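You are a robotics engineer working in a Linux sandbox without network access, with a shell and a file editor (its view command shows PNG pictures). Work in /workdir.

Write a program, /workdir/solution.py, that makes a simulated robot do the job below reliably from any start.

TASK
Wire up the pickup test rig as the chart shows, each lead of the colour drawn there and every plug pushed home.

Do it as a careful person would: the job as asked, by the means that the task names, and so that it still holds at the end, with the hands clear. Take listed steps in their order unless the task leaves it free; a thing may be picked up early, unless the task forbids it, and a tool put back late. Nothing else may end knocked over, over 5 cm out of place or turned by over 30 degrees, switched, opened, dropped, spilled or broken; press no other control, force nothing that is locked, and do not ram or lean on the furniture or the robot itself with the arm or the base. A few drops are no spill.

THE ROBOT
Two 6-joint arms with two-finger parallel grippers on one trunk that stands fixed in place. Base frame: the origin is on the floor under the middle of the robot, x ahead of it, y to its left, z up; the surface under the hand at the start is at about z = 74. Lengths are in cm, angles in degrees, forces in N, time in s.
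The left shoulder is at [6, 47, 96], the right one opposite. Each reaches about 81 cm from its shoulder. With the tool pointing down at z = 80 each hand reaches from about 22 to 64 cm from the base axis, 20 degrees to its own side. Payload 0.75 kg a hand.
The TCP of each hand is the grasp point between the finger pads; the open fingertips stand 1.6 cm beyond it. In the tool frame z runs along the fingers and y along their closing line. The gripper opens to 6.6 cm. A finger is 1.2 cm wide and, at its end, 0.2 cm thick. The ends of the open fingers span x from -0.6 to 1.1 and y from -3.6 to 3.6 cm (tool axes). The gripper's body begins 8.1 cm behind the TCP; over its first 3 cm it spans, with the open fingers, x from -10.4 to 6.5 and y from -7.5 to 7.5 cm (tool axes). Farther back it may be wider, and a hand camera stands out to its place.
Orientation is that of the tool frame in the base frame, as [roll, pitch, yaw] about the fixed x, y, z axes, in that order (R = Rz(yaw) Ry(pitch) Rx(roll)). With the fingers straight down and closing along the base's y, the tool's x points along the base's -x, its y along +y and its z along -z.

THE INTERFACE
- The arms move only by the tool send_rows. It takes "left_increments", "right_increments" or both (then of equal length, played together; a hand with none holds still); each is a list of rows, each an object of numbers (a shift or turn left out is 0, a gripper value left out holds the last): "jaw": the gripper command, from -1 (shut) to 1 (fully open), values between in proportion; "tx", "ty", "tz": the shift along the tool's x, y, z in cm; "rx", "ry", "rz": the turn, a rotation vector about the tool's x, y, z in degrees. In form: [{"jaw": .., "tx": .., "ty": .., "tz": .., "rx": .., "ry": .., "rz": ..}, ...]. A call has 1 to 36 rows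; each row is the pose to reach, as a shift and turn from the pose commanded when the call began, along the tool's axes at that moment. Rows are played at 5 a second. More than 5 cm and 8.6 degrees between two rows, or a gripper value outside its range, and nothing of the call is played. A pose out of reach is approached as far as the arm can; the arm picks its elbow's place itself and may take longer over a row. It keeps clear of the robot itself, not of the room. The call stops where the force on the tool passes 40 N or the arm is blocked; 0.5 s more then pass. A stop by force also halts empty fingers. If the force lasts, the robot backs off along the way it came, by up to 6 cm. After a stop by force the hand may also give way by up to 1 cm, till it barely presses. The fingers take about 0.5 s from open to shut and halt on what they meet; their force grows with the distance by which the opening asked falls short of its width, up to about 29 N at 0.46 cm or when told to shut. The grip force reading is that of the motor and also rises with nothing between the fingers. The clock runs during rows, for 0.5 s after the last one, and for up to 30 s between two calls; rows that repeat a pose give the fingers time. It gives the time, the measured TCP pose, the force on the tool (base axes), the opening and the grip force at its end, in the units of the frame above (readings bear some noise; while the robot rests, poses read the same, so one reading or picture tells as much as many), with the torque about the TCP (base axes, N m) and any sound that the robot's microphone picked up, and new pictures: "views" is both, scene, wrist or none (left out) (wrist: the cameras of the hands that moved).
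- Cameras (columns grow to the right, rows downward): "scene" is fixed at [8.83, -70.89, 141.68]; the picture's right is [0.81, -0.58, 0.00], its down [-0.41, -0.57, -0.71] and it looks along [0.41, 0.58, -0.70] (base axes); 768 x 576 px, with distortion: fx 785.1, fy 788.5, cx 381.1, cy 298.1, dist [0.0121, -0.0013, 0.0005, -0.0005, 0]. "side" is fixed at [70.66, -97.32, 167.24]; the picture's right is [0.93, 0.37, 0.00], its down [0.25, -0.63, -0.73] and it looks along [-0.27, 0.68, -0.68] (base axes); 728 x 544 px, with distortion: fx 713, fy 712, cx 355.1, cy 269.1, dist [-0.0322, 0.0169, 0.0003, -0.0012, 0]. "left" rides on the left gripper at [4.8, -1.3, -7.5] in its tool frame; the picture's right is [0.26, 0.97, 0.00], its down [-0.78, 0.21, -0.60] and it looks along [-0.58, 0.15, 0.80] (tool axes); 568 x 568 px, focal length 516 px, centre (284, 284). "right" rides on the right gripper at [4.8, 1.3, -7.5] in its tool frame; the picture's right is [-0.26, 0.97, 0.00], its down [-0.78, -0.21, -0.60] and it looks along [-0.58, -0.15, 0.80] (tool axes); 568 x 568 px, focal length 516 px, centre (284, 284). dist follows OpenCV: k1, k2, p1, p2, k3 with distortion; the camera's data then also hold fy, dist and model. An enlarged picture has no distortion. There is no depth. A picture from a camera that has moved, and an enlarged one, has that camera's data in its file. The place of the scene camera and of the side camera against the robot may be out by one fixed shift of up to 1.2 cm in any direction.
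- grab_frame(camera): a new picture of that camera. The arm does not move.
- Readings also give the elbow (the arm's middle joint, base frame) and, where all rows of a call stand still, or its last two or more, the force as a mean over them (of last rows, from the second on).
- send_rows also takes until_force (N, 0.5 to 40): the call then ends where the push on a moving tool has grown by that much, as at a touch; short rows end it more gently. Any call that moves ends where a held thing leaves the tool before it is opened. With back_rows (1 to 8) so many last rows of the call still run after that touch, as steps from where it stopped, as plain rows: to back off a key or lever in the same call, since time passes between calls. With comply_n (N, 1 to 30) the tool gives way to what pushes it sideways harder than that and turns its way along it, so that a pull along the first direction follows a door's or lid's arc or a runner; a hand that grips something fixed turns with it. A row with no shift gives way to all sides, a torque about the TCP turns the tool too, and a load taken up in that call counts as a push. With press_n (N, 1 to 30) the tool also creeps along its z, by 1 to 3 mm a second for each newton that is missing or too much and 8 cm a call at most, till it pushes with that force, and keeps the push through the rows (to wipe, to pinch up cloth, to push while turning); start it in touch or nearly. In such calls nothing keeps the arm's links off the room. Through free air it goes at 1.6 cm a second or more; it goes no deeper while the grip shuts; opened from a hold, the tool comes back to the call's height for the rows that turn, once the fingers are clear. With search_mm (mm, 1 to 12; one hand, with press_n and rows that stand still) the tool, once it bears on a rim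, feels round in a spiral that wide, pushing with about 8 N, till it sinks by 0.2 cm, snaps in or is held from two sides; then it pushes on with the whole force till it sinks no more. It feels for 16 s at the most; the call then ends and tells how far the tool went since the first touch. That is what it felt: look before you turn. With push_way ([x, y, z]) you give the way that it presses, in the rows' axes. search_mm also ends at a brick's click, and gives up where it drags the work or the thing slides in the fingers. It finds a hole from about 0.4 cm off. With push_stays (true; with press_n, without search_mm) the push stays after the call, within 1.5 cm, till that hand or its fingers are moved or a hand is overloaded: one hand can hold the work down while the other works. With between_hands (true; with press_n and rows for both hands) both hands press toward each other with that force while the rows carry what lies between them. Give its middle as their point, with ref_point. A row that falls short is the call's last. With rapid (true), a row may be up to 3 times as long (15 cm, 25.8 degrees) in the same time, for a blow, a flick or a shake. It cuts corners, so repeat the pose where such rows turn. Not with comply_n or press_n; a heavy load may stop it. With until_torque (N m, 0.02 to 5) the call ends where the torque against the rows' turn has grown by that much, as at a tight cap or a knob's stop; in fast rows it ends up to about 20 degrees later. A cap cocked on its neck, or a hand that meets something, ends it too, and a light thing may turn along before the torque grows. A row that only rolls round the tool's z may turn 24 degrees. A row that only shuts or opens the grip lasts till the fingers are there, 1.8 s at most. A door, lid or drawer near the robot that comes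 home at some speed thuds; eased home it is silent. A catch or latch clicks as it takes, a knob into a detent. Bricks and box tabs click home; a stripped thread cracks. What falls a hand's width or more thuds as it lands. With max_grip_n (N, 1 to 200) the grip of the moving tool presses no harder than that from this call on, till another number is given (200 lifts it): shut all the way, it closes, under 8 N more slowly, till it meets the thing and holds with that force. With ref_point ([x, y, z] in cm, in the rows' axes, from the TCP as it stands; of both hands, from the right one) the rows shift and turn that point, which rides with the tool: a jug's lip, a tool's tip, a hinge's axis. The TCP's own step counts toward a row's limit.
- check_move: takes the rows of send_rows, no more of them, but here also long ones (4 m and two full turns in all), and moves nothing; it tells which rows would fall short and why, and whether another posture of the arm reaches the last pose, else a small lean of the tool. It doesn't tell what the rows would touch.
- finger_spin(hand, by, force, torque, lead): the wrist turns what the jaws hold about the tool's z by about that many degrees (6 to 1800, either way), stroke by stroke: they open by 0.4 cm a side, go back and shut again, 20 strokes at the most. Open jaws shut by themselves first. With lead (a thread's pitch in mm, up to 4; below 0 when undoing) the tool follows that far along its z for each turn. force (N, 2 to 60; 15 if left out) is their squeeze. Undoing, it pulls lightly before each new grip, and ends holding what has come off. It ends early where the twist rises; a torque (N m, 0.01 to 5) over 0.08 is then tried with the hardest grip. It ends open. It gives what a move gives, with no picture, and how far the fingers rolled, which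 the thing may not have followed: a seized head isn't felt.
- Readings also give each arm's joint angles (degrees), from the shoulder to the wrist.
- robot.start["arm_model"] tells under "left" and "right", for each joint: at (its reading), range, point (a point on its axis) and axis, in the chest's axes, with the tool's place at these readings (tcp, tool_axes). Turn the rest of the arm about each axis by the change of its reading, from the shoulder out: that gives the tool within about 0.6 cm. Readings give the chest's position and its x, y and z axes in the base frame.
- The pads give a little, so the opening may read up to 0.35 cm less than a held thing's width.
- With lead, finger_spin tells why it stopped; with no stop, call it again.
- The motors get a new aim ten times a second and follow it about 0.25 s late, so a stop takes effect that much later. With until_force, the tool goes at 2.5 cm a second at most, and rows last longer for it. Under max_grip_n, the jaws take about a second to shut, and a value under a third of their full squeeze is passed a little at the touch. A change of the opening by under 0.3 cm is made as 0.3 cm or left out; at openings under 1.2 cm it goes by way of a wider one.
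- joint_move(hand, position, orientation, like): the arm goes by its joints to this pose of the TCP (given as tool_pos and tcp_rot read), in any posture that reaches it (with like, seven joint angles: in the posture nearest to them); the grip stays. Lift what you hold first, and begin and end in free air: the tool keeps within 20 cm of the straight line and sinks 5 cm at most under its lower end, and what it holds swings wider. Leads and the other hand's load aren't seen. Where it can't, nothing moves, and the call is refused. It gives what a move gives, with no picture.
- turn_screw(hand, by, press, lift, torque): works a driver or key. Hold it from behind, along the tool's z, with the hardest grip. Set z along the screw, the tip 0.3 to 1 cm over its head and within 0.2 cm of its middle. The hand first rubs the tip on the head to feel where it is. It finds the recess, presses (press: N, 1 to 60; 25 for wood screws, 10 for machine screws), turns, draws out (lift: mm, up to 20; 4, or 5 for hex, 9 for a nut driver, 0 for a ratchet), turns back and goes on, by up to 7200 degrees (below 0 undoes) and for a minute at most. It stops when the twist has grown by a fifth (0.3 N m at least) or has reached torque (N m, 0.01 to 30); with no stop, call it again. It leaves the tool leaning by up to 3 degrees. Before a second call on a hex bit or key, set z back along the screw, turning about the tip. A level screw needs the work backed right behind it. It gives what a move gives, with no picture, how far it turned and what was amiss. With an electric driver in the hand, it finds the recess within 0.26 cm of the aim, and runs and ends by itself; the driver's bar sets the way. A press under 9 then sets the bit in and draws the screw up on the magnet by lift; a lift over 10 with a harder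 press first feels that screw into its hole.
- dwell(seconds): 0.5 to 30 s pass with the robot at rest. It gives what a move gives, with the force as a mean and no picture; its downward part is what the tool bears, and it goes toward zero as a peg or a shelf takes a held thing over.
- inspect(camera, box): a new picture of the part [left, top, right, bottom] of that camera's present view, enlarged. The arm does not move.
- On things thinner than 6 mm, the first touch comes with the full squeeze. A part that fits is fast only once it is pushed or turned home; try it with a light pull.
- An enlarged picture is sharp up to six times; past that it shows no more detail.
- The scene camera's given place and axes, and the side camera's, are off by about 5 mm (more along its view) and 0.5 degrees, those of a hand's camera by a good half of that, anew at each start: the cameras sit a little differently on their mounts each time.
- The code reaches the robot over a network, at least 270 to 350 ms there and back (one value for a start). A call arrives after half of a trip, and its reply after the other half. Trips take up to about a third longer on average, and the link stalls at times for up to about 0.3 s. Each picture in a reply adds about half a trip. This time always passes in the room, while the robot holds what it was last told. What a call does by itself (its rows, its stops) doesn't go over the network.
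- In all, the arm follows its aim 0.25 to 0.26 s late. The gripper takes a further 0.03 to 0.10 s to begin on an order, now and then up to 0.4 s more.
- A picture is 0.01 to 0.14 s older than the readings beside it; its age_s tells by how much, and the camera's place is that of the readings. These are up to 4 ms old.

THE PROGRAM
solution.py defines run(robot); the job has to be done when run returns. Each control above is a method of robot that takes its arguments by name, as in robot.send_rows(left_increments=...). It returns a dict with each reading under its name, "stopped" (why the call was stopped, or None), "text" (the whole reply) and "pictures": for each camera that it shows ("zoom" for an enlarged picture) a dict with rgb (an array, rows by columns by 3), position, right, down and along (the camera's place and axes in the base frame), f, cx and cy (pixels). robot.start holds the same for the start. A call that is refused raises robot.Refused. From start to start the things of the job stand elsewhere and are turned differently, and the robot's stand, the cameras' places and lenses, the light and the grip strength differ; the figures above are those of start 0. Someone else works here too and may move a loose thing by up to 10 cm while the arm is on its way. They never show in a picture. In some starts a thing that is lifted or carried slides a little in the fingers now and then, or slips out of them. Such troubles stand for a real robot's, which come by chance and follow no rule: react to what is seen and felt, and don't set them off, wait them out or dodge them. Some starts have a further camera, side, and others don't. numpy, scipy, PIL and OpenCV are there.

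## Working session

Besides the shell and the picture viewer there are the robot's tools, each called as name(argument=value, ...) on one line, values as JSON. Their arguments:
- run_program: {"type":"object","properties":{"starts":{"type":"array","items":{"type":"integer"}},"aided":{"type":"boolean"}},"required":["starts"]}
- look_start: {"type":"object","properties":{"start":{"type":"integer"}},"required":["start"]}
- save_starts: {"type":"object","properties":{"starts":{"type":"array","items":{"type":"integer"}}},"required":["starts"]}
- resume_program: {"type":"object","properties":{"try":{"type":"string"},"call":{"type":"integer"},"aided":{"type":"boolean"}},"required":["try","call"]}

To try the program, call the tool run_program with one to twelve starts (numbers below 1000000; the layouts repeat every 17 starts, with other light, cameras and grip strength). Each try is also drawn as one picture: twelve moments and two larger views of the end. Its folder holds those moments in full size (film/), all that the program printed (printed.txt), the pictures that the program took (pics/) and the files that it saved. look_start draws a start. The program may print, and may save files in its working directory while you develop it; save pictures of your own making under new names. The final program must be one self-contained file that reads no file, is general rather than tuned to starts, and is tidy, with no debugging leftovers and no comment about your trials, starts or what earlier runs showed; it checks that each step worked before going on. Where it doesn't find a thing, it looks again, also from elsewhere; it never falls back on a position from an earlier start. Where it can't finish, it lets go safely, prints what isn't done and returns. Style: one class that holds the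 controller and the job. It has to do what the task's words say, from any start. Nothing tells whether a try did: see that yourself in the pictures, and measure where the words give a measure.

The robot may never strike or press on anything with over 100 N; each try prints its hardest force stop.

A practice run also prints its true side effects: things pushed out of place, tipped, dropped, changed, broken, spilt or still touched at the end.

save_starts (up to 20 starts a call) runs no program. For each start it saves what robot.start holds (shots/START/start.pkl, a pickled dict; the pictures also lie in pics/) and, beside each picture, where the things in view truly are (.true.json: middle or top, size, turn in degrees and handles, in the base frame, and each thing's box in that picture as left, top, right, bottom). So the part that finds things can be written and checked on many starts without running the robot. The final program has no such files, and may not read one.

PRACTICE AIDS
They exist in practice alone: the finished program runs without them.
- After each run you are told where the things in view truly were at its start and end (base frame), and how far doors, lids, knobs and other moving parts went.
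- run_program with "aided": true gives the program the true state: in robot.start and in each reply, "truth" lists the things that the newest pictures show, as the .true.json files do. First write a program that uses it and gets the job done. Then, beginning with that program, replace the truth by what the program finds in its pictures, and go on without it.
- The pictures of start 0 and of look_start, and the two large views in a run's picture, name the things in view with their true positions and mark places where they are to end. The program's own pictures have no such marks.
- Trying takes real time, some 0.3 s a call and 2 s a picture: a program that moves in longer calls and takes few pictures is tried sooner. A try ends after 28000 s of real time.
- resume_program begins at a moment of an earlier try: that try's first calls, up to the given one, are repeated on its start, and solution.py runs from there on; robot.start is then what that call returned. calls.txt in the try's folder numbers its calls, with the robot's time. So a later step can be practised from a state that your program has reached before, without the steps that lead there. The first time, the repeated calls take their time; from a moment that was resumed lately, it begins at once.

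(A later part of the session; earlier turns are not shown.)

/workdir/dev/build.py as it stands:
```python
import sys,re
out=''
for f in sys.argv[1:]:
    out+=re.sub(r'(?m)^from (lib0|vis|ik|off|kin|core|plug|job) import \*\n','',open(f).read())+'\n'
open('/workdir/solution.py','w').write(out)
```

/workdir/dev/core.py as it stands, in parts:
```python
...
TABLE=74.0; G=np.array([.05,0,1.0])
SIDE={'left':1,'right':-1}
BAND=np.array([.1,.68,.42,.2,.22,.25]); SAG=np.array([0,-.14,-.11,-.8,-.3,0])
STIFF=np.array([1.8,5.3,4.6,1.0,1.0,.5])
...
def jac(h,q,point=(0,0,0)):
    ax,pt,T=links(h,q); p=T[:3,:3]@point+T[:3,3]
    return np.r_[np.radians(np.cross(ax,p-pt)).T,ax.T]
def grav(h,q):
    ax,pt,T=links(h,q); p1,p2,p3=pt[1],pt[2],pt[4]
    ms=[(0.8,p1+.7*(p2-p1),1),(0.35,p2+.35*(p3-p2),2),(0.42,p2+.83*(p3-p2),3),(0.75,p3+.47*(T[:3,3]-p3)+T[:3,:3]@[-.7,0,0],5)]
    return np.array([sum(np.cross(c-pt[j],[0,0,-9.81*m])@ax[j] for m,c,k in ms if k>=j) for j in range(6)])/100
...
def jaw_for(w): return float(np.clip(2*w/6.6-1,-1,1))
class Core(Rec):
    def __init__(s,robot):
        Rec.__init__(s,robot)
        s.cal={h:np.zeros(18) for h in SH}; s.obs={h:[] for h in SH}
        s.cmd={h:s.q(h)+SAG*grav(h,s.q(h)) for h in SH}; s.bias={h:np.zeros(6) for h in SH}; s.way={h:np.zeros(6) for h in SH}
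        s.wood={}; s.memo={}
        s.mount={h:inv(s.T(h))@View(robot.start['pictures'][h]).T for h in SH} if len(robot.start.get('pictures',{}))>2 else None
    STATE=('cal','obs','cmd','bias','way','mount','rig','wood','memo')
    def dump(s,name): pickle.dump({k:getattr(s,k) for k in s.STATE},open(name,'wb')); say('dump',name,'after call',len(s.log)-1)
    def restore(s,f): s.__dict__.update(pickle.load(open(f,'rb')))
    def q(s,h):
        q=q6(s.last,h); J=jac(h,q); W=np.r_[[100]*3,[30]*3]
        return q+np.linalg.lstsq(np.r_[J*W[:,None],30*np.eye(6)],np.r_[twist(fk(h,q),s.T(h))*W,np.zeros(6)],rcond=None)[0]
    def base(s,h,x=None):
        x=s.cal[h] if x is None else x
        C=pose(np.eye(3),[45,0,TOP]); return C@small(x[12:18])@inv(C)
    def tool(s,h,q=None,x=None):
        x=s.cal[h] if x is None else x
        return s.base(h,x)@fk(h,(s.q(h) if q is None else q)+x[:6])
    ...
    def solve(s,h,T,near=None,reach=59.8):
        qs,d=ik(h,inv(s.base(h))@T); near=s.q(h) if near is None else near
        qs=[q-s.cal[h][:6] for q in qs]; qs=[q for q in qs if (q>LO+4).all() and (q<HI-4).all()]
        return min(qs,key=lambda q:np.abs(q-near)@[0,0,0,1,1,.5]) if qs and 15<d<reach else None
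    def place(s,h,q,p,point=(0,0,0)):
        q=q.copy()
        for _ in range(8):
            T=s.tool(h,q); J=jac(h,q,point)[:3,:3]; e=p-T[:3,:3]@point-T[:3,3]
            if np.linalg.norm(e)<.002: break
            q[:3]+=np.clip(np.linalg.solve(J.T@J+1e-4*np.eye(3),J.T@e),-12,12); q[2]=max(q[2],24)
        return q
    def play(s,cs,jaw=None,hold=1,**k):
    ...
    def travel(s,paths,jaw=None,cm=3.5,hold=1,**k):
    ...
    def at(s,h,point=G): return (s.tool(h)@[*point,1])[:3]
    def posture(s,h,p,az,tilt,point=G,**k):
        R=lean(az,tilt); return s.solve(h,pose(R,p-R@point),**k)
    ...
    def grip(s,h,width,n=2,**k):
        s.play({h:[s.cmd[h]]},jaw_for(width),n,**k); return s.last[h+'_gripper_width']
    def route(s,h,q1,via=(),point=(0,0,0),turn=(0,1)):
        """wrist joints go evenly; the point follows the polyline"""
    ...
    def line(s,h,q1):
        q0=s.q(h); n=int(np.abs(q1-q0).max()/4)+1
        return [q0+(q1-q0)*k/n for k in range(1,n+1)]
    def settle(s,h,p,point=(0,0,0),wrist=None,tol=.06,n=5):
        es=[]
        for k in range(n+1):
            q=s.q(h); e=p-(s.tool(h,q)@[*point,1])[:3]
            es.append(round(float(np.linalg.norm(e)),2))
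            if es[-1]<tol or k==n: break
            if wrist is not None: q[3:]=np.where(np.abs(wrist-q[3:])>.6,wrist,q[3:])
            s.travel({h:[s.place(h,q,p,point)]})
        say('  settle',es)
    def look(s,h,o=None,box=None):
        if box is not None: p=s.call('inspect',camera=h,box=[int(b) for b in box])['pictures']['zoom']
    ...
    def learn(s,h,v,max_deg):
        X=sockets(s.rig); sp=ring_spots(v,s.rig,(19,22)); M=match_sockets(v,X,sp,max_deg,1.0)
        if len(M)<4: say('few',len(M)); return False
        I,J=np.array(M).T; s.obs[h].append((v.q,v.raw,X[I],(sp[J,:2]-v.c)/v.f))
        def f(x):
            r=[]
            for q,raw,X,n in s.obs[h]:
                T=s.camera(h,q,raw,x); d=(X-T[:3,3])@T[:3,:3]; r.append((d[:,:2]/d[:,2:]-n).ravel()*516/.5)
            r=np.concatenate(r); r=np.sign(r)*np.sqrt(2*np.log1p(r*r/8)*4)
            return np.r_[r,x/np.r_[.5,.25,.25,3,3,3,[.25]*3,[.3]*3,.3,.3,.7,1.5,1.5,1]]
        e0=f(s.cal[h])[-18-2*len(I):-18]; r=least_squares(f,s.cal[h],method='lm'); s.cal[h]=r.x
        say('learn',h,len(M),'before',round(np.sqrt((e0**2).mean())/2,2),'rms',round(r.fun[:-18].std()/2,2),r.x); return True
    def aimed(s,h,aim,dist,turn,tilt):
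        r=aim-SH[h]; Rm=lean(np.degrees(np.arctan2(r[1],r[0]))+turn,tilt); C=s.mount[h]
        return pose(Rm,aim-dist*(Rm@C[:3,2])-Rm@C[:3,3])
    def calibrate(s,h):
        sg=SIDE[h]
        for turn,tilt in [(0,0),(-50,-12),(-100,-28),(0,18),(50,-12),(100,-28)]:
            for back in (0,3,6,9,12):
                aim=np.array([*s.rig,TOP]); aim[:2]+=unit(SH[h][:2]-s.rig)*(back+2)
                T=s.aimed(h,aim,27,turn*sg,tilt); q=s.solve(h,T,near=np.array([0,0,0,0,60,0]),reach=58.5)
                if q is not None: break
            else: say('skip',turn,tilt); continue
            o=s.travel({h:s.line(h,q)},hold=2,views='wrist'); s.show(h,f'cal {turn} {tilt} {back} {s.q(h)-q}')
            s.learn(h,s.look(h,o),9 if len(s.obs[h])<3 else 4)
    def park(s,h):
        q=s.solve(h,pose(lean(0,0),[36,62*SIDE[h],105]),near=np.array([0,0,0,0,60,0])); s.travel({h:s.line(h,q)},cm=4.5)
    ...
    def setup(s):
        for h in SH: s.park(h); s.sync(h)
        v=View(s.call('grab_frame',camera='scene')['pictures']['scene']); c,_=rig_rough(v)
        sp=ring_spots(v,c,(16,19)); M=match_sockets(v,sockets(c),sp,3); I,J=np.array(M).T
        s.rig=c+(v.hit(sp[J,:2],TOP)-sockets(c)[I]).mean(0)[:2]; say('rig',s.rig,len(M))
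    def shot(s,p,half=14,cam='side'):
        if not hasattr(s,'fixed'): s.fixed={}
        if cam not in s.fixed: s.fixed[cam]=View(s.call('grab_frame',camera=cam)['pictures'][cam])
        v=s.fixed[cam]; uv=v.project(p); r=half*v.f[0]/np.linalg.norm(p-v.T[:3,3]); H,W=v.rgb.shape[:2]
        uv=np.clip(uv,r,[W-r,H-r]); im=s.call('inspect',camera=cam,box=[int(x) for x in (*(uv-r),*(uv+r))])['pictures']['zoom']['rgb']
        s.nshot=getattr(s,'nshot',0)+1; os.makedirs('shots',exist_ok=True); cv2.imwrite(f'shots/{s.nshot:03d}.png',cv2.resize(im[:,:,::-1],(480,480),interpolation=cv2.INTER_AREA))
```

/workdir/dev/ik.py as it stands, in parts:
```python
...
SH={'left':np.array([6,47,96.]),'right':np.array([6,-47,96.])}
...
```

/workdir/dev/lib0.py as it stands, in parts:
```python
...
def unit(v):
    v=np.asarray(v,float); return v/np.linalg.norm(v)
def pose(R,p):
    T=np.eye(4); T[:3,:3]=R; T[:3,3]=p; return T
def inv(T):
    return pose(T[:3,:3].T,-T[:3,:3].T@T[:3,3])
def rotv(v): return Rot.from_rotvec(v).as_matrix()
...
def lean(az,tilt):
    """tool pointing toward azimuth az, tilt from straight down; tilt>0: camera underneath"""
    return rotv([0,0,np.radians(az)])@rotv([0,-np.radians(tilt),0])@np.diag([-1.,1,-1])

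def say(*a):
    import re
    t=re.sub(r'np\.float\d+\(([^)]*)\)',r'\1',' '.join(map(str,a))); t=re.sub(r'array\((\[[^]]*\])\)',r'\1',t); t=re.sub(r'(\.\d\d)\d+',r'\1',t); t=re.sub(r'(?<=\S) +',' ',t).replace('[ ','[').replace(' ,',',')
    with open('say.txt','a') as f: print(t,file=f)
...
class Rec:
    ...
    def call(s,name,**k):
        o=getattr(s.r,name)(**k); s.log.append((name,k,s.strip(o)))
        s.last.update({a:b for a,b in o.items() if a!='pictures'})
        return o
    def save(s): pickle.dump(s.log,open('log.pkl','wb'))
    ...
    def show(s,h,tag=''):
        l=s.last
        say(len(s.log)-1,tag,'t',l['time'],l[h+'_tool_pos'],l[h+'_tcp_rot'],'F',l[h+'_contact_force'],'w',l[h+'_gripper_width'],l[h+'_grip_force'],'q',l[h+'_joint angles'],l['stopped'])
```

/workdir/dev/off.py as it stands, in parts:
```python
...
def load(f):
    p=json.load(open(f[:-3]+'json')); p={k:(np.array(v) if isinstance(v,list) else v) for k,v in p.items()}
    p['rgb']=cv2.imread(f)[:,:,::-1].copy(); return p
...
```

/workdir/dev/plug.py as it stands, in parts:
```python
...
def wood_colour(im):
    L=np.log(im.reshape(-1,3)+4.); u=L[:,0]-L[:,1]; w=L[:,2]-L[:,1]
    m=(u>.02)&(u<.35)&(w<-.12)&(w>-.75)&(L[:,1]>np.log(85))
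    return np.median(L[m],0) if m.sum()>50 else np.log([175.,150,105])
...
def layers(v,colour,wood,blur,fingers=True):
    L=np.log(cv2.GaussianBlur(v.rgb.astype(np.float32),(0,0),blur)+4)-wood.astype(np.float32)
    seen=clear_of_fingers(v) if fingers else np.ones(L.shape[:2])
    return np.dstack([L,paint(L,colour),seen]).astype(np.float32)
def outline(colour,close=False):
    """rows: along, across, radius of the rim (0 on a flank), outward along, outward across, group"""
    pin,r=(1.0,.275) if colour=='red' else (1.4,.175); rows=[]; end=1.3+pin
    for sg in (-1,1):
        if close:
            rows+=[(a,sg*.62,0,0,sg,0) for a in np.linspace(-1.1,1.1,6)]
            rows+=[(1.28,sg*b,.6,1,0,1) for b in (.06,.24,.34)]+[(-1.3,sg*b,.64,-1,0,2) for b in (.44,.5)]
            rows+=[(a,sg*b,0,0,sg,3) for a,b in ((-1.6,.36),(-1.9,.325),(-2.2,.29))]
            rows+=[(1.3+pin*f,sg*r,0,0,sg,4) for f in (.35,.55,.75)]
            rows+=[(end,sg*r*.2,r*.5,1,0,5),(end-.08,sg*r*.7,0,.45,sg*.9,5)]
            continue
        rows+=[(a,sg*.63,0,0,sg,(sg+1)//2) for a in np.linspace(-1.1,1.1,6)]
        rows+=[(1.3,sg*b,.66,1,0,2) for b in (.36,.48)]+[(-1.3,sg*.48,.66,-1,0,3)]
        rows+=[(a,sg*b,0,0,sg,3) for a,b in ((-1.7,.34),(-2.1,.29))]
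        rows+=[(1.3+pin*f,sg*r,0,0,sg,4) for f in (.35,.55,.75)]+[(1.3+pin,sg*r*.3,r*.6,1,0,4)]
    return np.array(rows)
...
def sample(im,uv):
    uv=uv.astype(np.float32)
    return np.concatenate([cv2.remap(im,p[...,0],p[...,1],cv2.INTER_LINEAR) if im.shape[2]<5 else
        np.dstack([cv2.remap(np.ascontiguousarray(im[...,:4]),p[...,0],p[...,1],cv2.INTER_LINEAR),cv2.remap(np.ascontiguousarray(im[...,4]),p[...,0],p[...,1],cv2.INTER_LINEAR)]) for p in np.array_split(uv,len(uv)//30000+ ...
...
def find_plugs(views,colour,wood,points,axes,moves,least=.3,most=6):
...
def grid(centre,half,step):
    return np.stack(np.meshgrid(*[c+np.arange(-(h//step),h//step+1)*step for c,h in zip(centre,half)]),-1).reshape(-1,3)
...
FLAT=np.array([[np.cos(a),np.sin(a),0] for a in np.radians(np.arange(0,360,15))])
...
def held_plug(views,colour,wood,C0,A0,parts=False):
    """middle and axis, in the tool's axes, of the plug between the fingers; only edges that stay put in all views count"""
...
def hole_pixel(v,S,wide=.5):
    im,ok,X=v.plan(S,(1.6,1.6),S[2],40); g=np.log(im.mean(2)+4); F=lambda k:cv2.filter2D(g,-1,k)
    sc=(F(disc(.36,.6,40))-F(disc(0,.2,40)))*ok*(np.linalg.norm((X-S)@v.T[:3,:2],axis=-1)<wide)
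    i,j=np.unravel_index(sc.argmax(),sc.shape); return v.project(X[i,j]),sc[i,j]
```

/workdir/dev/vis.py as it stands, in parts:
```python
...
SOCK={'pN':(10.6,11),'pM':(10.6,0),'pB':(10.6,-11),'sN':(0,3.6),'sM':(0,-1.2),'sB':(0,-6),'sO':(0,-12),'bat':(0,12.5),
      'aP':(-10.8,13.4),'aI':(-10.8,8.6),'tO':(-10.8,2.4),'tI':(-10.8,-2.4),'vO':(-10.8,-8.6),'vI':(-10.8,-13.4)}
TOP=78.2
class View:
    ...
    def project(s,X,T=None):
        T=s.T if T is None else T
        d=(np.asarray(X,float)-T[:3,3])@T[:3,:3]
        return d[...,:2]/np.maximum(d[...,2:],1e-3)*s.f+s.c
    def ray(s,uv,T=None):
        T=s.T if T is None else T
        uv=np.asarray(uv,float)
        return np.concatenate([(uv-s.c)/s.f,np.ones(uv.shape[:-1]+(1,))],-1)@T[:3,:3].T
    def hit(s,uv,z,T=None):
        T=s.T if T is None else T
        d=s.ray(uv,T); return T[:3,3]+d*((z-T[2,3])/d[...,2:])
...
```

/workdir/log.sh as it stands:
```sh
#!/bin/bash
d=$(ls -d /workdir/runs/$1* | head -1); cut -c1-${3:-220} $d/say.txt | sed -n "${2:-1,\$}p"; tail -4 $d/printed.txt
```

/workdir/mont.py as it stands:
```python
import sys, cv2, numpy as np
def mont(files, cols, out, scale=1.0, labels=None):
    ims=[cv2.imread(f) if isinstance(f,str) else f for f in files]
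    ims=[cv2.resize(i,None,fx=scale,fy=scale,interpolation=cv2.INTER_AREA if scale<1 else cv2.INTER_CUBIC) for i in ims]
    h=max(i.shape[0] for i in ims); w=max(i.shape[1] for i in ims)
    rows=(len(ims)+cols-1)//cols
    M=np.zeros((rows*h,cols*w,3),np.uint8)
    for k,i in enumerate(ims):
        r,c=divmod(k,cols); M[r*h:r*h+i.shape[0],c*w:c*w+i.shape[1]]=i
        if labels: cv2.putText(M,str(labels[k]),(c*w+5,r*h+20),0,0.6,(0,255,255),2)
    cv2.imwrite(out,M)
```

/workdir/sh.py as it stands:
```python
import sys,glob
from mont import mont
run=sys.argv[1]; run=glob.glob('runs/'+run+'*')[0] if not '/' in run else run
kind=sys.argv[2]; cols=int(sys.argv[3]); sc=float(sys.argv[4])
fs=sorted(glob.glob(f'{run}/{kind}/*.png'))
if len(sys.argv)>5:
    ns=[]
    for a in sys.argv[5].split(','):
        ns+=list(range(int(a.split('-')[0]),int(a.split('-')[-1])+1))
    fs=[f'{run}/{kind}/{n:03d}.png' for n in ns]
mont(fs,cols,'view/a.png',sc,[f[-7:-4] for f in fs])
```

resume_program(try="013_start0", call=48)

```text
start 0: the program ran to its end; ended at 189 s after 25 calls; force stops 0; side effects: tr middle lead b is still touched; tr middle lead is still touched; picture: runs/025_start0/film.png
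truly, at the start (base frame, cm): blue lead middle [56.1, 25.7, 74.3]; blue plug middle [57.3, 16.3, 74.6], turned 131.0 degrees; blue plug middle [53.3, 16.6, 74.6], turned 42.0 degrees; yellow lead middle [49.8, 27.4, 74.3]; yellow plug middle [48.3, 18.0, 74.6], turned 95.0 degrees; yellow plug middle [44.5, 19.4, 74.6], turned 102.0 degrees; red lead middle [38.0, 26.2, 74.3]; red plug middle [38.4, 16.9, 74.6], turned 130.0 degrees; red plug middle [34.5, 17.6, 74.6], turned 126.0 degrees; black lead middle [24.3, 25.5, 74.3]; black plug middle [26.7, 16.2, 74.6], turned 141.0 degrees; black plug middle [22.7, 16.1, 74.6], turned 122.0 degrees; green lead middle [58.6, -40.0, 74.3]; green plug middle [54.9, -31.2, 74.6], turned 82.0 degrees; green plug middle [51.7, -33.5, 74.6], turned 170.0 degrees; black lead middle [44.2, -41.9, 74.3]
truly, at the end (base frame, cm): blue lead middle [56.1, 25.7, 74.3]; blue plug middle [57.3, 16.3, 74.6], turned 131.0 degrees; blue plug middle [53.3, 16.6, 74.6], turned 46.0 degrees; yellow lead middle [53.2, -10.7, 91.0]; yellow plug middle [49.4, -15.4, 88.2], turned 129.0 degrees; yellow plug middle [51.7, -6.5, 79.3], turned 105.0 degrees; red lead middle [38.0, 26.2, 74.3]; red plug middle [38.4, 16.9, 74.6], turned 130.0 degrees; red plug middle [34.5, 17.6, 74.6], turned 126.0 degrees; black lead middle [24.3, 25.5, 74.3]; black plug middle [26.7, 16.2, 74.6], turned 141.0 degrees; black plug middle [22.7, 16.1, 74.6], turned 122.0 degrees; green lead middle [58.6, -40.0, 74.3]; green plug middle [54.9, -31.2, 74.6], turned 82.0 degrees; green plug middle [51.7, -33.5, 74.6], turned 170.0 degrees; black lead middle [44.2, -41.9, 74.3]
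```

```bash
/workdir/log.sh 025
```

```text
  approach pM (29.01, -74.73, 2, [41.23, 60.06, 54.54, 55.88, 32.15, -70.02])
  in hand 3 [0.21 -0.14 1.06] was [0.23 -0. 1.07] tilt [47.64 49.7 0.26] 0.70
  hole [-0.08 -0.02 -0.03] 1.08 lean [0.05 -0.15 -0.99]
  ref 4 stroke err [-0.18 -0.06 0.13] hole [0.26 0. -0.13] 0.98
  try [0. 0.] got [0.12 0.04 0.04] [-5.4, 6.0, 7.9]
  try [-0.04 0. ] got [-0.17 0.05 -0.2 ] [-10.2, 10.5, 10.1]
   back 0 f 5 [0.01 -0. -0.47] [-1.0, 4.2, 10.1] turned [-0.13 -0.11 -0.08]
   back 0 f 10 [0.06 -0.02 -0.63] [-8.9, 9.0, 16.1] turned [-0.03 0.14 0.01]
   back 0 f 14 [0.14 -0.03 -0.78] [0.7, 1.2, 18.7] turned [-0.14 -0.34 -0.05]
   back 0 f 18 [0.12 -0.04 -0.79] [-0.6, -0.2, 22.2] turned [0.01 -0.34 -0.07]
   back -3 f 10 [0.08 -0.03 -0.9 ] [-2.8, 1.3, 11.8] turned [2.62 0.47 -0.16]
   back -6 f 10 [0.07 -0.02 -0.97] [-4.7, 2.1, 13.9] turned [5.53 1.4 -0.26]
   back -7 f 14 [0.05 -0.05 -1.01] [-2.9, 3.9, 17.0] turned [6.61 1.76 -0.23]
   TEXT ['heard: snap']
   back -7 f 18 [-0.01 -0.03 -1.42] [2.4, -2.5, 19.0] turned [7.08 1.4 -0.53]
```

```bash
cd /workdir; python3 sh.py 013 views 5 0.6 1-10
```

```text
(no output)
```

View /workdir/view/a.png

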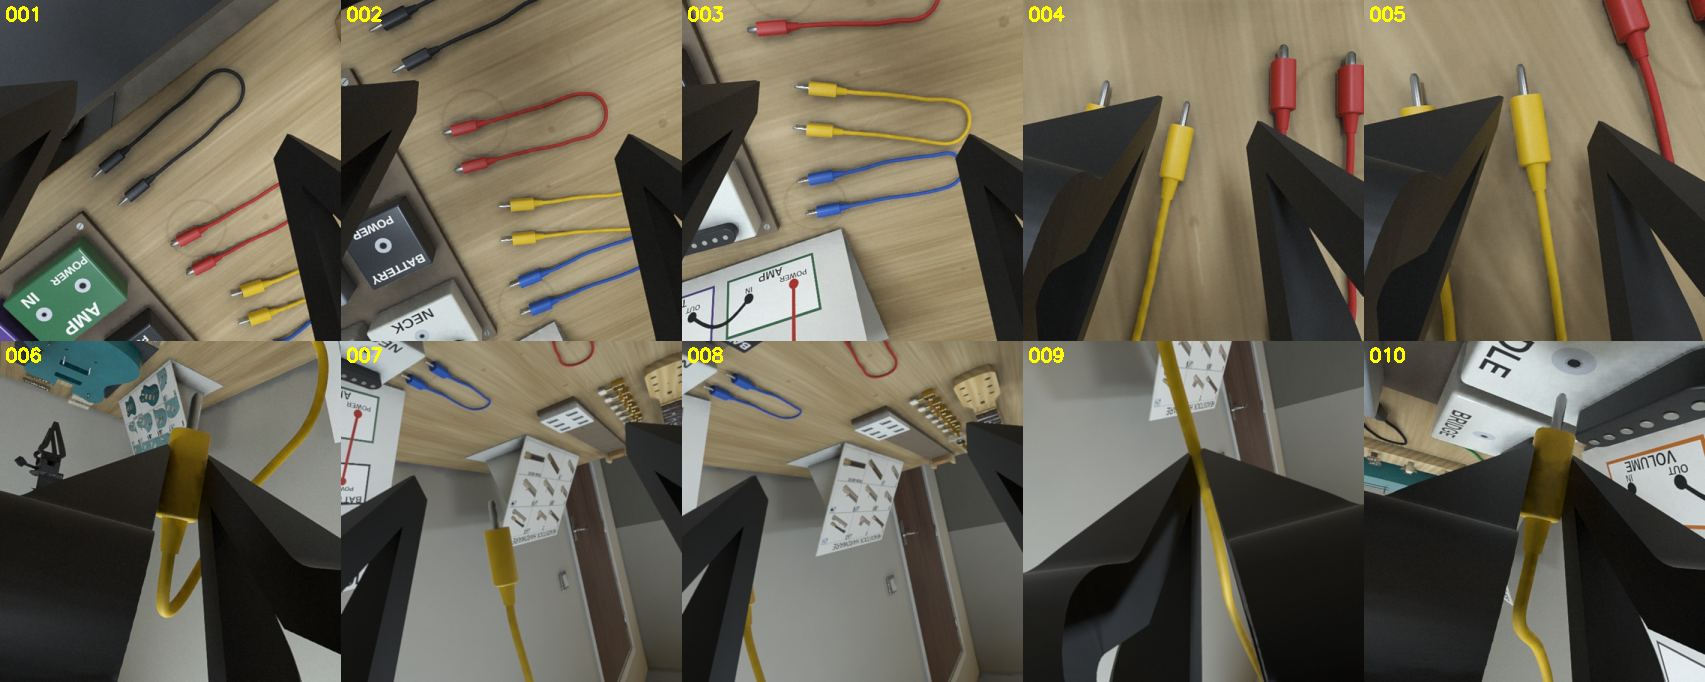

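```bash
cd /workdir; python3 - <<'EOF'
import json,glob,pickle,numpy as np
rigs=pickle.load(open('dev/rigs.pkl','rb'))
for k in range(17):
    T={}
    for f in glob.glob(f'shots/{k}/pics/*.true.json'):
        d=json.load(open(f)); d=d if isinstance(d,list) else d.get('things',d)
        for t in d:
            p=t.get('middle',t.get('top'))
            if p: T[(t['name'],tuple(p))]=t
    c=rigs[k]
    ch=[(np.round(np.array(p[:2])-c,1).tolist(),t.get('size'),t.get('turn')) for (n,p),t in T.items() if 'chart' in n or 'wiring' in n]
    pl=sorted([(n[:3],round(p[0]-c[0]),round(p[1]-c[1])) for (n,p),t in T.items() if 'plug' in n],key=lambda a:(a[2]>0,a[1]))
    print(k,c.round(0),ch,' '.join(f'{n}{x},{y}' for n,x,y in pl))
    if k==0: print(set(n for n,p in T))
EOF
```

```text
0 [41. -6.] [] 
set()
1 [41. -1.] [] 
2 [51. -0.] [] 
3 [46. 13.] [] 
4 [42.  4.] [] 
5 [52. -1.] [] 
6 [46.  9.] [] 
7 [51.  9.] [] 
8 [41. -2.] [] 
9 [50. -1.] [] 
10 [46.  4.] [] 
11 [51. -2.] [] 
12 [51.  9.] [] 
13 [46.  4.] [] 
14 [41. -1.] [] 
15 [51.  8.] [] 
16 [46.  2.] [] 
```

```bash
cd /workdir; ls shots shots/0 pics | head -40; f=$(find . -name '*.true.json' | head -1); echo $f; head -c 700 $f
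```

```text
pics:

shots:
0
1
10
11
12
13
14
15
16
2
3
4
5
6
7
8
9

shots/0:
pics
start.pkl
./shots/3/pics/000_side.true.json
{"time_s": 0.0, "things": [{"name": "blue lead", "centre": [58.0, 44.0, 74.3], "corners": [[55.9, 37.0, 74.6], [59.9, 37.0, 74.6], [59.4, 49.9, 74.2], [56.7, 49.7, 74.2]], "top_z": 74.6, "box": [228, 331, 276, 378]}, {"name": "blue plug", "centre": [59.9, 34.7, 74.6], "size": [1.2, 1.2, 5.0], "yaw": 135.0, "tilt": 90, "foot_top_z": [74.0, 75.2], "box": [261, 316, 274, 332]}, {"name": "blue plug", "centre": [55.9, 34.7, 74.6], "size": [1.2, 1.2, 5.0], "yaw": 46.0, "tilt": 90, "foot_top_z": [74.0, 75.2], "box": [274, 324, 289, 339]}, {"name": "yellow lead", "centre": [50.4, 47.4, 74.3], "corners": [[48.3, 40.4, 74.6], [52.3, 40.4, 74.6], [52.3, 52.9, 74.2], [49.2, 53.1, 74.2]], "top_z": 74.6, 
```

```bash
cd /workdir; python3 - <<'EOF'
import json,glob,pickle,numpy as np
rigs=pickle.load(open('dev/rigs.pkl','rb'))
for k in range(17):
    T={}
    for f in glob.glob(f'shots/{k}/pics/*.true.json'):
        for t in json.load(open(f))['things']: T[(t['name'],tuple(t['centre']))]=t
    c=rigs[k]
    ch=[(np.round(np.array(p[:2])-c,1).tolist()) for (n,p),t in T.items() if 'chart' in n or 'wiring' in n]
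    pl=sorted([(n[:3],round(p[0]-c[0]),round(p[1]-c[1])) for (n,p),t in T.items() if 'plug' in n],key=lambda a:(a[2]>0,a[1]))
    print(k,c.round(0),ch,' '.join(f'{n}{x},{y}' for n,x,y in pl))
    if k==0: print(set(n for n,p in T), [t for (n,p),t in T.items() if 'chart' in n])
EOF
```

```text
0 [41. -6.] [] gre11,-27 gre14,-25 bla-18,22 bla-14,22 red-6,24 red-2,23 yel4,26 yel7,24 blu12,23 blu16,22
{'green lead', 'black lead', 'black plug', 'blue plug', 'blue lead', 'yellow plug', 'yellow lead', 'green plug', 'red plug', 'red lead'} []
1 [41. -1.] [] gre8,-24 gre12,-24 bla-18,26 bla-14,25 red-5,28 red-1,27 yel3,23 yel6,24 blu11,24 blu15,23
2 [51. -0.] [] gre7,-28 gre11,-27 bla-18,23 bla-14,23 red-6,22 red-2,22 yel1,25 yel5,23 blu16,23 blu20,23
3 [46. 13.] [] gre9,-24 gre12,-25 bla-15,28 bla-11,27 red-6,23 red-2,22 yel2,25 yel6,25 blu10,22 blu14,22
4 [42.  4.] [] gre7,-24 gre11,-23 bla-18,20 bla-14,21 red-8,21 red-4,21 yel2,24 yel6,24 blu10,27 blu14,26
5 [52. -1.] [] gre8,-26 gre12,-26 bla-14,27 bla-10,27 red-6,27 red-2,26 yel3,21 yel7,22 blu11,28 blu15,27
6 [46.  9.] [] gre12,-26 gre15,-24 bla-17,23 bla-13,23 red-4,23 red0,22 yel3,23 yel7,23 blu12,24 blu16,26
7 [51.  9.] [] gre13,-23 gre17,-22 bla-13,27 bla-10,29 red-4,26 red0,24 yel4,21 yel8,23 blu15,25 blu19,25
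8 [41. -2.] [] gre10,-23 gre14,-21 bla-16,26 bla-12,27 red-6,23 red-2,24 yel2,27 yel6,27 blu11,26 blu15,25
9 [50. -1.] [] gre6,-30 gre9,-29 bla-18,22 bla-14,22 red-6,25 red-2,26 yel4,27 yel8,26 blu13,22 blu17,22
10 [46.  4.] [] gre10,-26 gre14,-26 bla-16,26 bla-12,25 red-5,25 red-1,24 yel3,24 yel7,23 blu16,27 blu17,26
11 [51. -2.] [] gre9,-28 gre12,-26 bla-16,24 bla-12,23 red-3,26 red1,27 yel5,27 yel9,28 blu14,25 blu18,22
12 [51.  9.] [] gre8,-29 gre12,-29 bla-17,26 bla-13,27 red-5,26 red-1,27 yel4,26 yel8,24 blu16,25 blu19,23
13 [46.  4.] [] gre6,-26 gre10,-26 bla-15,24 bla-12,24 red-4,26 red0,27 yel4,21 yel8,21 blu12,24 blu16,23
14 [41. -1.] [] gre9,-28 gre13,-28 bla-13,26 bla-9,27 red-6,27 red-2,27 yel2,26 yel6,26 blu14,22 blu18,21
15 [51.  8.] [] gre10,-24 gre14,-25 bla-17,25 bla-13,25 red-6,24 red-2,24 yel2,24 yel6,25 blu14,23 blu18,25
16 [46.  2.] [] gre7,-30 gre11,-30 bla-16,27 bla-12,28 red-4,24 red0,24 yel4,24 yel8,24 blu13,27 blu17,26
```

```bash
cd /workdir/dev && cp job.py job_old.py && sed -i 's/rows+=\[(1.28,sg\*b,.6,1,0,1)/rows+=[(1.34,sg*b,.6,1,0,1)/' plug.py && cat >> plug.py <<'EOF'
def cord_in_fingers(v,colour,wood):
    """how clearly a cord of this colour runs out of the shut fingers, on the camera's side"""
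    im=layers(v,colour,wood,1.5,False)[...,:4]; T=inv(v.tool)@v.T; X=[]
    for y in np.arange(-.3,.31,.1):
        for z in (-.5,.3,1.1):
            for slope in np.arange(-.6,.61,.05):
                X.append([[(x,y+slope*(x-.6)+side,z+.35*x) for x in np.linspace(1.6,3.4,10)] for side in (-.36,0,.36)])
    X=np.array(X); p=sample(im,v.project(X.reshape(len(X),-1,3),T)).reshape(len(X),3,-1,4)
    d=np.linalg.norm(p[:,::2,:,:3]-p[:,1:2,:,:3],axis=-1).min(1)
    return (p[:,1,:,3]*d/(d+.3)).mean(1).max()
EOF
cat > job.py <<'EOF'
from core import *
UP=np.array([0,0,1.]); OTHER={'left':'right','right':'left'}; TILT=50
AXIS=np.array([np.sin(np.radians(TILT)),0,np.cos(np.radians(TILT))]); G_TABLE=np.array([.05,0,1.15]); G_CORD=np.array([0,0,.2])
NEUTRAL=np.array([0,0,0,0,60,0])
WIRING=[('yellow','pM','sM','left'),('blue','sN','pN','left'),('green','sB','pB','right'),('black','tO','aI','left'),('black','tI','vO','right'),('black','sO','vI','right'),('red','bat','aP','left')]
def heading(az): return np.array([np.cos(np.radians(az)),np.sin(np.radians(az)),0])
def azimuth(d): return np.degrees(np.arctan2(d[1],d[0]))
def grasp_frame(A,y,axis=AXIS):
    """tool orientation that has the plug's axis A along `axis` and closes along y"""
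    y=unit(y-A*(y@A)); axis=unit(axis*[1,0,1]); return np.c_[A,y,np.cross(A,y)]@np.c_[axis,[0,1,0],np.cross(axis,[0,1,0])].T
def pin_length(colour): return 1.0 if colour=='red' else 1.4
def tilt_of(A): return np.degrees(np.arctan2(A[0],A[2]))
class Fail(Exception): pass
class Job(Core):
    def socket(s,name): return np.array([*(s.rig+SOCK[name]),TOP])
    def survey(s,h,dxs=(-13,0,13)):
        vs=[]
        for dx in dxs:
            aim=np.array([s.rig[0]+dx,s.rig[1]+SIDE[h]*27,TABLE])
            for tilt in (-25,-15,-5,5,15):
                q=s.solve(h,s.aimed(h,aim,34,0,tilt),near=NEUTRAL,reach=58.5)
                if q is not None: break
            vs.append(s.look(h,s.travel({h:s.line(h,q)},jaw=1,hold=2,views='wrist')))
        if h not in s.wood: s.wood[h]=wood_colour(np.array([v.rgb for v in vs]))
        return vs
    def joints(s,h,R,p,point=G,**k): return s.solve(h,pose(R,p-R@point),**k)
    def path(s,h,R,p,point=G,via=(),near=None,turn=(0,1)):
        q=s.joints(h,R,p,point,near=near)
        if q is None: raise Fail(f'out of reach {h} {p}')
        return s.route(h,q,via,point,turn)
    def goto(s,h,R,p,point=G,via=(),near=None,turn=(0,1),**k): return s.travel({h:s.path(h,R,p,point,via,near,turn)},**k)
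    def nudge(s,h,d,**k): return s.travel({h:s.route(h,s.place(h,s.q(h),s.at(h)+d,G),[],G)},**k)
    def holding(s,h):
        if not .8<s.last[h+'_gripper_width']<1.5: raise Fail(f'no plug in the {h} hand: '+str(s.last[h+'_gripper_width']))
    def pick_frame(s,h,C,A):
        for roll in (0,8,-8,15,-15,22,-22):
            R=grasp_frame(A,rotv(A*np.radians(roll))@np.cross(A,UP))
            if all(s.joints(h,R,C+UP*z,G_TABLE,reach=59.3) is not None for z in (0,6)): return R,abs(roll)
        return None,99
    def pick(s,h,colour,C,A):
        for k,lift in enumerate((6,2.5)):
            R,roll=s.pick_frame(h,C,A)
            if R is None: raise Fail('plug out of reach')
            s.goto(h,R,C+UP*lift,G_TABLE,[] if k else [C+UP*16],None if k else NEUTRAL,(0,1 if k else .7),jaw=jaw_for(3.0),hold=2); v=s.look(h)
            P=find_plugs([v],colour,s.wood[h],grid(C,(2,2,0),.2),FLAT,flat_moves); say('  pick view',v.n,roll,[(p[0]-C,round(p[1]@A,2),round(p[2],2)) for p in P[:2]])
            if not P: raise Fail('plug gone')
            C,A,_=P[0]
        aim=C-A*.15
        s.settle(h,aim+UP*1,G_TABLE,None,.1,2); s.settle(h,aim-UP*.2,G_TABLE,None,.15,1)
        T=inv(s.tool(h)); s.held=((T@[*C,1])[:3]*[1,0,1],unit(T[:3,:3]@A*[1,0,1])); s.grip(h,0); s.show(h,'closed'); say('  held',s.held[0],tilt_of(s.held[1]))
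        s.holding(h); s.nudge(h,UP*8,cm=2.5); s.holding(h)
    def hanging(s,h,colour,guess,azs,half,back):
        vs=[]
        for az in azs:
            vs.append(s.look(h,s.goto(h,lean(az,TILT),guess-back*heading(az),jaw=1,hold=3,views='wrist')))
        P=find_plugs(vs,colour,s.wood[h],grid(guess,half,.3),[-UP],free_moves,.3)
        say('  hanging',[v.n for v in vs],[(p[0]-guess,p[1],round(p[2],2)) for p in P[:2]])
        if not P: raise Fail('no hanging plug')
        return P[0][:2]
    def hand_cord(s,N,colour):
        F=OTHER[N]; sg=SIDE[N]; H=np.array([s.rig[0]-7,5*sg,0]); p=s.at(N); p[2]=0; aF=70*sg; RF=lean(aF,70)
        s.goto(N,lean(-70*sg,TILT),H+UP*121,via=[p+UP*100,[min(p[0],s.rig[0]+6),p[1],117]]); s.holding(N); s.look(N)
        B,A=s.hanging(F,colour,H+heading(-70*sg)*4+UP*99,(55*sg,75*sg),(6,6,6),12); p=B-A*4+UP*3.4
        s.goto(F,RF,p-heading(aF)*4,G_CORD,jaw=1)
        s.goto(F,RF,p,G_CORD,cm=2); s.grip(F,0); s.dangle=B-s.at(F,G_CORD)
        o=s.goto(F,RF,p-heading(aF)*7+UP*8,G_CORD,via=[p-heading(aF)*6],views='wrist',hold=2); v=s.look(F,o); sc=cord_in_fingers(v,colour,s.wood[F]); say('  cord',v.n,sc,s.last[F+'_gripper_width'])
    def approach(s,h,name):
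        S=s.socket(name); best=(-99,None)
        for az in azimuth(S-SH[h])+np.arange(-60,61,5):
            qs=[s.posture(h,S+UP*z,az,TILT,near=NEUTRAL,reach=59.6) for z in (1.3,8)]
            if any(q is None for q in qs): continue
            room=2
            for other in s.filled:
                d=s.socket(other)-S; back,across=-d@heading(az),abs(d@heading(az+90))
                if -2<back<16: room=min(room,across-min(2.2+.25*back,4.4))
            score=10*room+min(min(abs(q[4]) for q in qs),30)/3-abs(az+55*SIDE[h])/20
            if score>best[0]: best=(score,az,room,qs[0])
        say('  approach',name,best); return best[1]
    def upright(s,az): return grasp_frame(-UP,heading(az+90),s.held[1])
    def give(s,h,q,tip):
        """joint offsets, for each newton, that make the tip push straight down"""
        return jac(h,q,tip)[:3].T@-UP*np.degrees(1)/100/STIFF
    def stroke(s,h,p,tip,wrist,force=2):
        """up, and down again onto p, so that the three big joints all slide"""
        q=s.place(h,np.r_[s.q(h)[:3],wrist[0]],p,tip); q1=s.place(h,q,p+UP*1.2,tip); q3=s.place(h,q,p-UP*.6,tip); way=np.sign(q-q1); way[0]=1; way[3:]=0
        off=np.r_[(SAG*grav(h,q)+s.bias[h]+way*BAND)[:3],wrist[1]-wrist[0]]
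        q2=q1-way*[.9,2.4,2.2,0,0,0]; mix=lambda a,b,fs:[a+(b-a)*f+off for f in fs]; q4=q3+s.give(h,q,tip)*force
        rise=[(s.cmd[h]+q1+off)/2+(q1-q)*.7,q1+off+(q1-q)*.7]
        s.play({h:rise+mix(q1,q2,(1,1))+mix(q2,q1,(.35,.7,1))+mix(q1,q,(.33,.66,1))+mix(q,q3,(.5,1))+mix(q3,q4,(.5,1))},hold=1); s.way[h][:3]=way[:3]
        return s.at(h,tip)
    def enter(s,h,name,colour,az):
        S=s.socket(name); pin=pin_length(colour)
        for again in range(2):
            C,A=s.held; tip=C+A*(1.3+pin); R=s.upright(az)
            vs=[s.look(h,s.goto(h,R,S+UP*z,tip,cm=2.5,hold=2,views='wrist')) for z in (4.4,2.7,1.2)][::-1]; v=vs[0]; s.holding(h)
            C,A,sc=held_plug(vs,colour,s.wood[h],C,A); say('  in hand',v.n,C,'was',s.held[0],'tilt',tilt_of(A),tilt_of(s.held[1]),np.degrees(A[1]),sc); tip=C+A*(1.3+pin)
            if abs(tilt_of(A)-tilt_of(s.held[1]))<5: break
            s.held=C,A
        seen=inv(v.T)@v.tool@[*tip,1]
        uv,sc=hole_pixel(v,S); o,d=v.T[:3,3],unit(v.ray(uv)); S1=o+d*((S-o)@d); say('  hole',S1-S,sc,'lean',s.tool(h)[:3,:3]@A)
        wrist=s.q(h)[3:],s.cmd[h][3:].copy(); along=unit(d*[1,1,0]); across=np.cross(UP,along)
        aim=S1+across*.9*SIDE[h]; P=s.stroke(h,aim,tip,wrist); v=s.look(h); shift=(aim-P)*[.7,.7,0]; Pv=(v.T@seen)[:3]
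        uv,sc=hole_pixel(v,S1); H=P+v.hit(uv,Pv[2])-Pv; s.loc=loc=lambda e:np.array([e@along,e@across,e[2]]); say('  ref',v.n,'stroke err',loc(aim-P),'hole',loc(H-S1),sc)
        cells=grid((0,0,0),(.8,.5,0),.04); odds=(1+(cells[:,0]/.2)**2+(cells[:,1]/.1)**2)**-2.5; cells=H+cells[:,:1]*along+cells[:,1:2]*across
        near=np.exp(-.5*(np.linalg.norm(cells[:,None]-cells,axis=2)/.12)**2)
        for k in range(14):
            aim=cells[(near@odds).argmax()]; P=s.stroke(h,aim+shift,tip,wrist); say('  try',loc(aim-H)[:2],'got',loc(P-H))
            if P[2]<H[2]-.17: break
            if k%3==2: s.look(h)
            odds*=1-.85*np.exp(-(np.linalg.norm((cells-P)[:,:2],axis=1)/.11)**4); shift=shift+(aim-P)*[1,1,0]*max(.3,1/(k+2))
        else: raise Fail('no entry')
        return np.r_[P[:2],H[2]],tip
    def bear(s,h,q,tip,force):
        """hold posture q and push down with this force"""
        now=s.q(h); way=np.where(np.abs(q-now)>.15,np.sign(q-now),0)
        c=q+SAG*grav(h,q)+s.bias[h]+way*BAND+s.give(h,q,tip)*force; s.way[h]=way
        return s.play({h:[s.cmd[h]+(c-s.cmd[h])*f for f in (.33,.66,1)]},hold=1)
    def push_home(s,h,H,tip,colour):
        R0=s.tool(h)[:3,:3]; pin=pin_length(colour)
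        for rock,f in ((0,7),(0,13),(0,17),(4,14),(-4,14),(-8,14),(0,14),(8,14),(0,17),(0,21)):
            depth=H[2]-s.at(h,tip)[2]; R=R0@rotv([0,np.radians(rock),0]); q=s.joints(h,R,H-UP*min(depth+.4,pin),tip,reach=59.98)
            if q is None: continue
            o=s.bear(h,q,tip,f); say('   push',rock,f,s.loc(s.at(h,tip)-H),s.last[h+'_contact_force'])
            if 'snap' in o['text']: break
        s.bear(h,s.q(h),tip,0); s.look(h)
        if 'snap' not in o['text']: raise Fail('no snap')
    def insert(s,h,name,colour,az):
        H,tip=s.enter(h,name,colour,az); s.push_home(h,H,tip,colour); s.filled.append(name)
        s.grip(h,2.2); s.nudge(h,UP*4-heading(az)*4,cm=2)
    def first_end(s,N,colour,name):
        F=OTHER[N]; sg=SIDE[N]; S=s.socket(name); RF=lean(70*sg,70); away=heading(-105*sg)
        vs=s.survey(N); P=find_plugs(vs,colour,s.wood[N],grid([s.rig[0],s.rig[1]+31*sg,74.6],(24,12,0),.3),FLAT,flat_moves,.45); say(' ',[(p[0][:2],round(azimuth(p[1])),round(p[2],2)) for p in P])
        if not P: raise Fail('no plug')
        C,A,_=min(P,key=lambda p:s.pick_frame(N,*p[:2])[1]-20*p[2]); s.pick(N,colour,C,A)
        s.hand_cord(N,colour); az=s.approach(N,name)
        s.travel({N:s.path(N,s.upright(az),S+UP*7,G,[S+UP*24]),F:s.path(F,RF,S+away*9+UP*19,G_CORD,[S+away*9+UP*29])})
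        s.insert(N,name,colour,az)
        s.goto(N,lean(az,TILT),S+UP*13-heading(az)*10)
    def second_end(s,N,colour,first,name):
        F=OTHER[N]; sg=SIDE[N]; S=s.socket(first); aF=70*sg; RF=lean(aF,70); aN=-70*sg
        p=S+np.array([-7,0,20]); s.goto(F,RF,p,G_CORD)
        B,A=s.hanging(N,colour,p+s.dangle,(-40*sg,-80*sg),(4,4,3),8); s.shot(S+UP*10,18)
        R=grasp_frame(A,heading(aN+90)); aim=B-A*.1
        s.goto(N,R,aim-heading(aN)*3.5,jaw=jaw_for(3.6))
        s.goto(N,R,aim,cm=1.5); s.settle(N,aim,G,None,.15,2)
        T=inv(s.tool(N)); s.held=((T@[*B,1])[:3]*[1,0,1],unit(T[:3,:3]@A*[1,0,1])); s.grip(N,0); s.show(N,'took'); s.look(N); s.holding(N)
        s.grip(F,3); p=s.at(F,G_CORD); s.goto(F,RF,p-heading(aF)*16+UP*8,G_CORD,via=[p-heading(aF)*6])
        az=s.approach(N,name); S=s.socket(name)
        s.goto(N,s.upright(az),S+UP*7,via=[S+UP*12]); s.insert(N,name,colour,az)
        s.goto(N,lean(az,TILT),S+UP*28-heading(az)*12,via=[S+UP*12-heading(az)*10])
    def clear(s):
        for h in SH:
            s.grip(h,4); p=s.at(h)
            if p[2]<105: s.nudge(h,UP*(106-p[2])-unit((p-SH[h])*[1,1,0])*8)
        for h in SH: s.park(h)
    def work(s):
        for colour,a,b,N in WIRING:
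            if a in s.filled: continue
            say('==',colour,a,b,N,'t',s.last['time']); s.dump(f'before_{a}.pkl')
            try: s.first_end(N,colour,a); s.second_end(N,colour,a,b)
            except Fail as e: say('FAIL',e); s.look(N); s.look(OTHER[N]); s.shot(s.socket(a)+UP*8,25); s.clear()
            s.shot(np.array([*s.rig,84]),22); s.save()
        s.clear(); say('filled',s.filled,s.last['time'])
EOF
python3 - <<'EOF'
s=open('core.py').read()
s=s.replace("'rig','wood','memo')","'rig','wood','memo','filled')").replace("s.wood={}; s.memo={}","s.wood={}; s.memo={}; s.filled=[]")
s=s.replace("        if cam not in s.fixed: s.fixed[cam]=View(s.call('grab_frame',camera=cam)['pictures'][cam])","""        if cam not in s.fixed:
            try: s.fixed[cam]=View(s.call('grab_frame',camera=cam)['pictures'][cam])
            except s.r.Refused: s.fixed[cam]=None
        if s.fixed[cam] is None: return s.shot(p,half,'scene')""")
s=s.replace("H,W=v.rgb.shape[:2]\n        uv=np.clip","H,W=v.rgb.shape[:2]; r=min(r,H/2-1)\n        uv=np.clip")
s=s.replace("cv2.resize(im[:,:,::-1],(480,480)","cv2.resize(im[:,:,::-1],(560,560)")
s=s.replace("        say('  settle',es)\n","").replace("; s.show(h,f'cal {turn} {tilt} {back} {s.q(h)-q}')","").replace("'rms',round(r.fun[:-18].std()/2,2),r.x)","'rms',round(r.fun[:-18].std()/2,2))")
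open('core.py','w').write(s)
EOF
cat > e18.py <<'EOF'
def run(robot):
    s=Job(robot); s.setup()
    for h in SH: s.calibrate(h); s.survey(h,(0,)); s.park(h)
    s.work()
EOF
python3 build.py lib0.py ik.py vis.py plug.py core.py job.py e18.py
```

```text
(no output)
```

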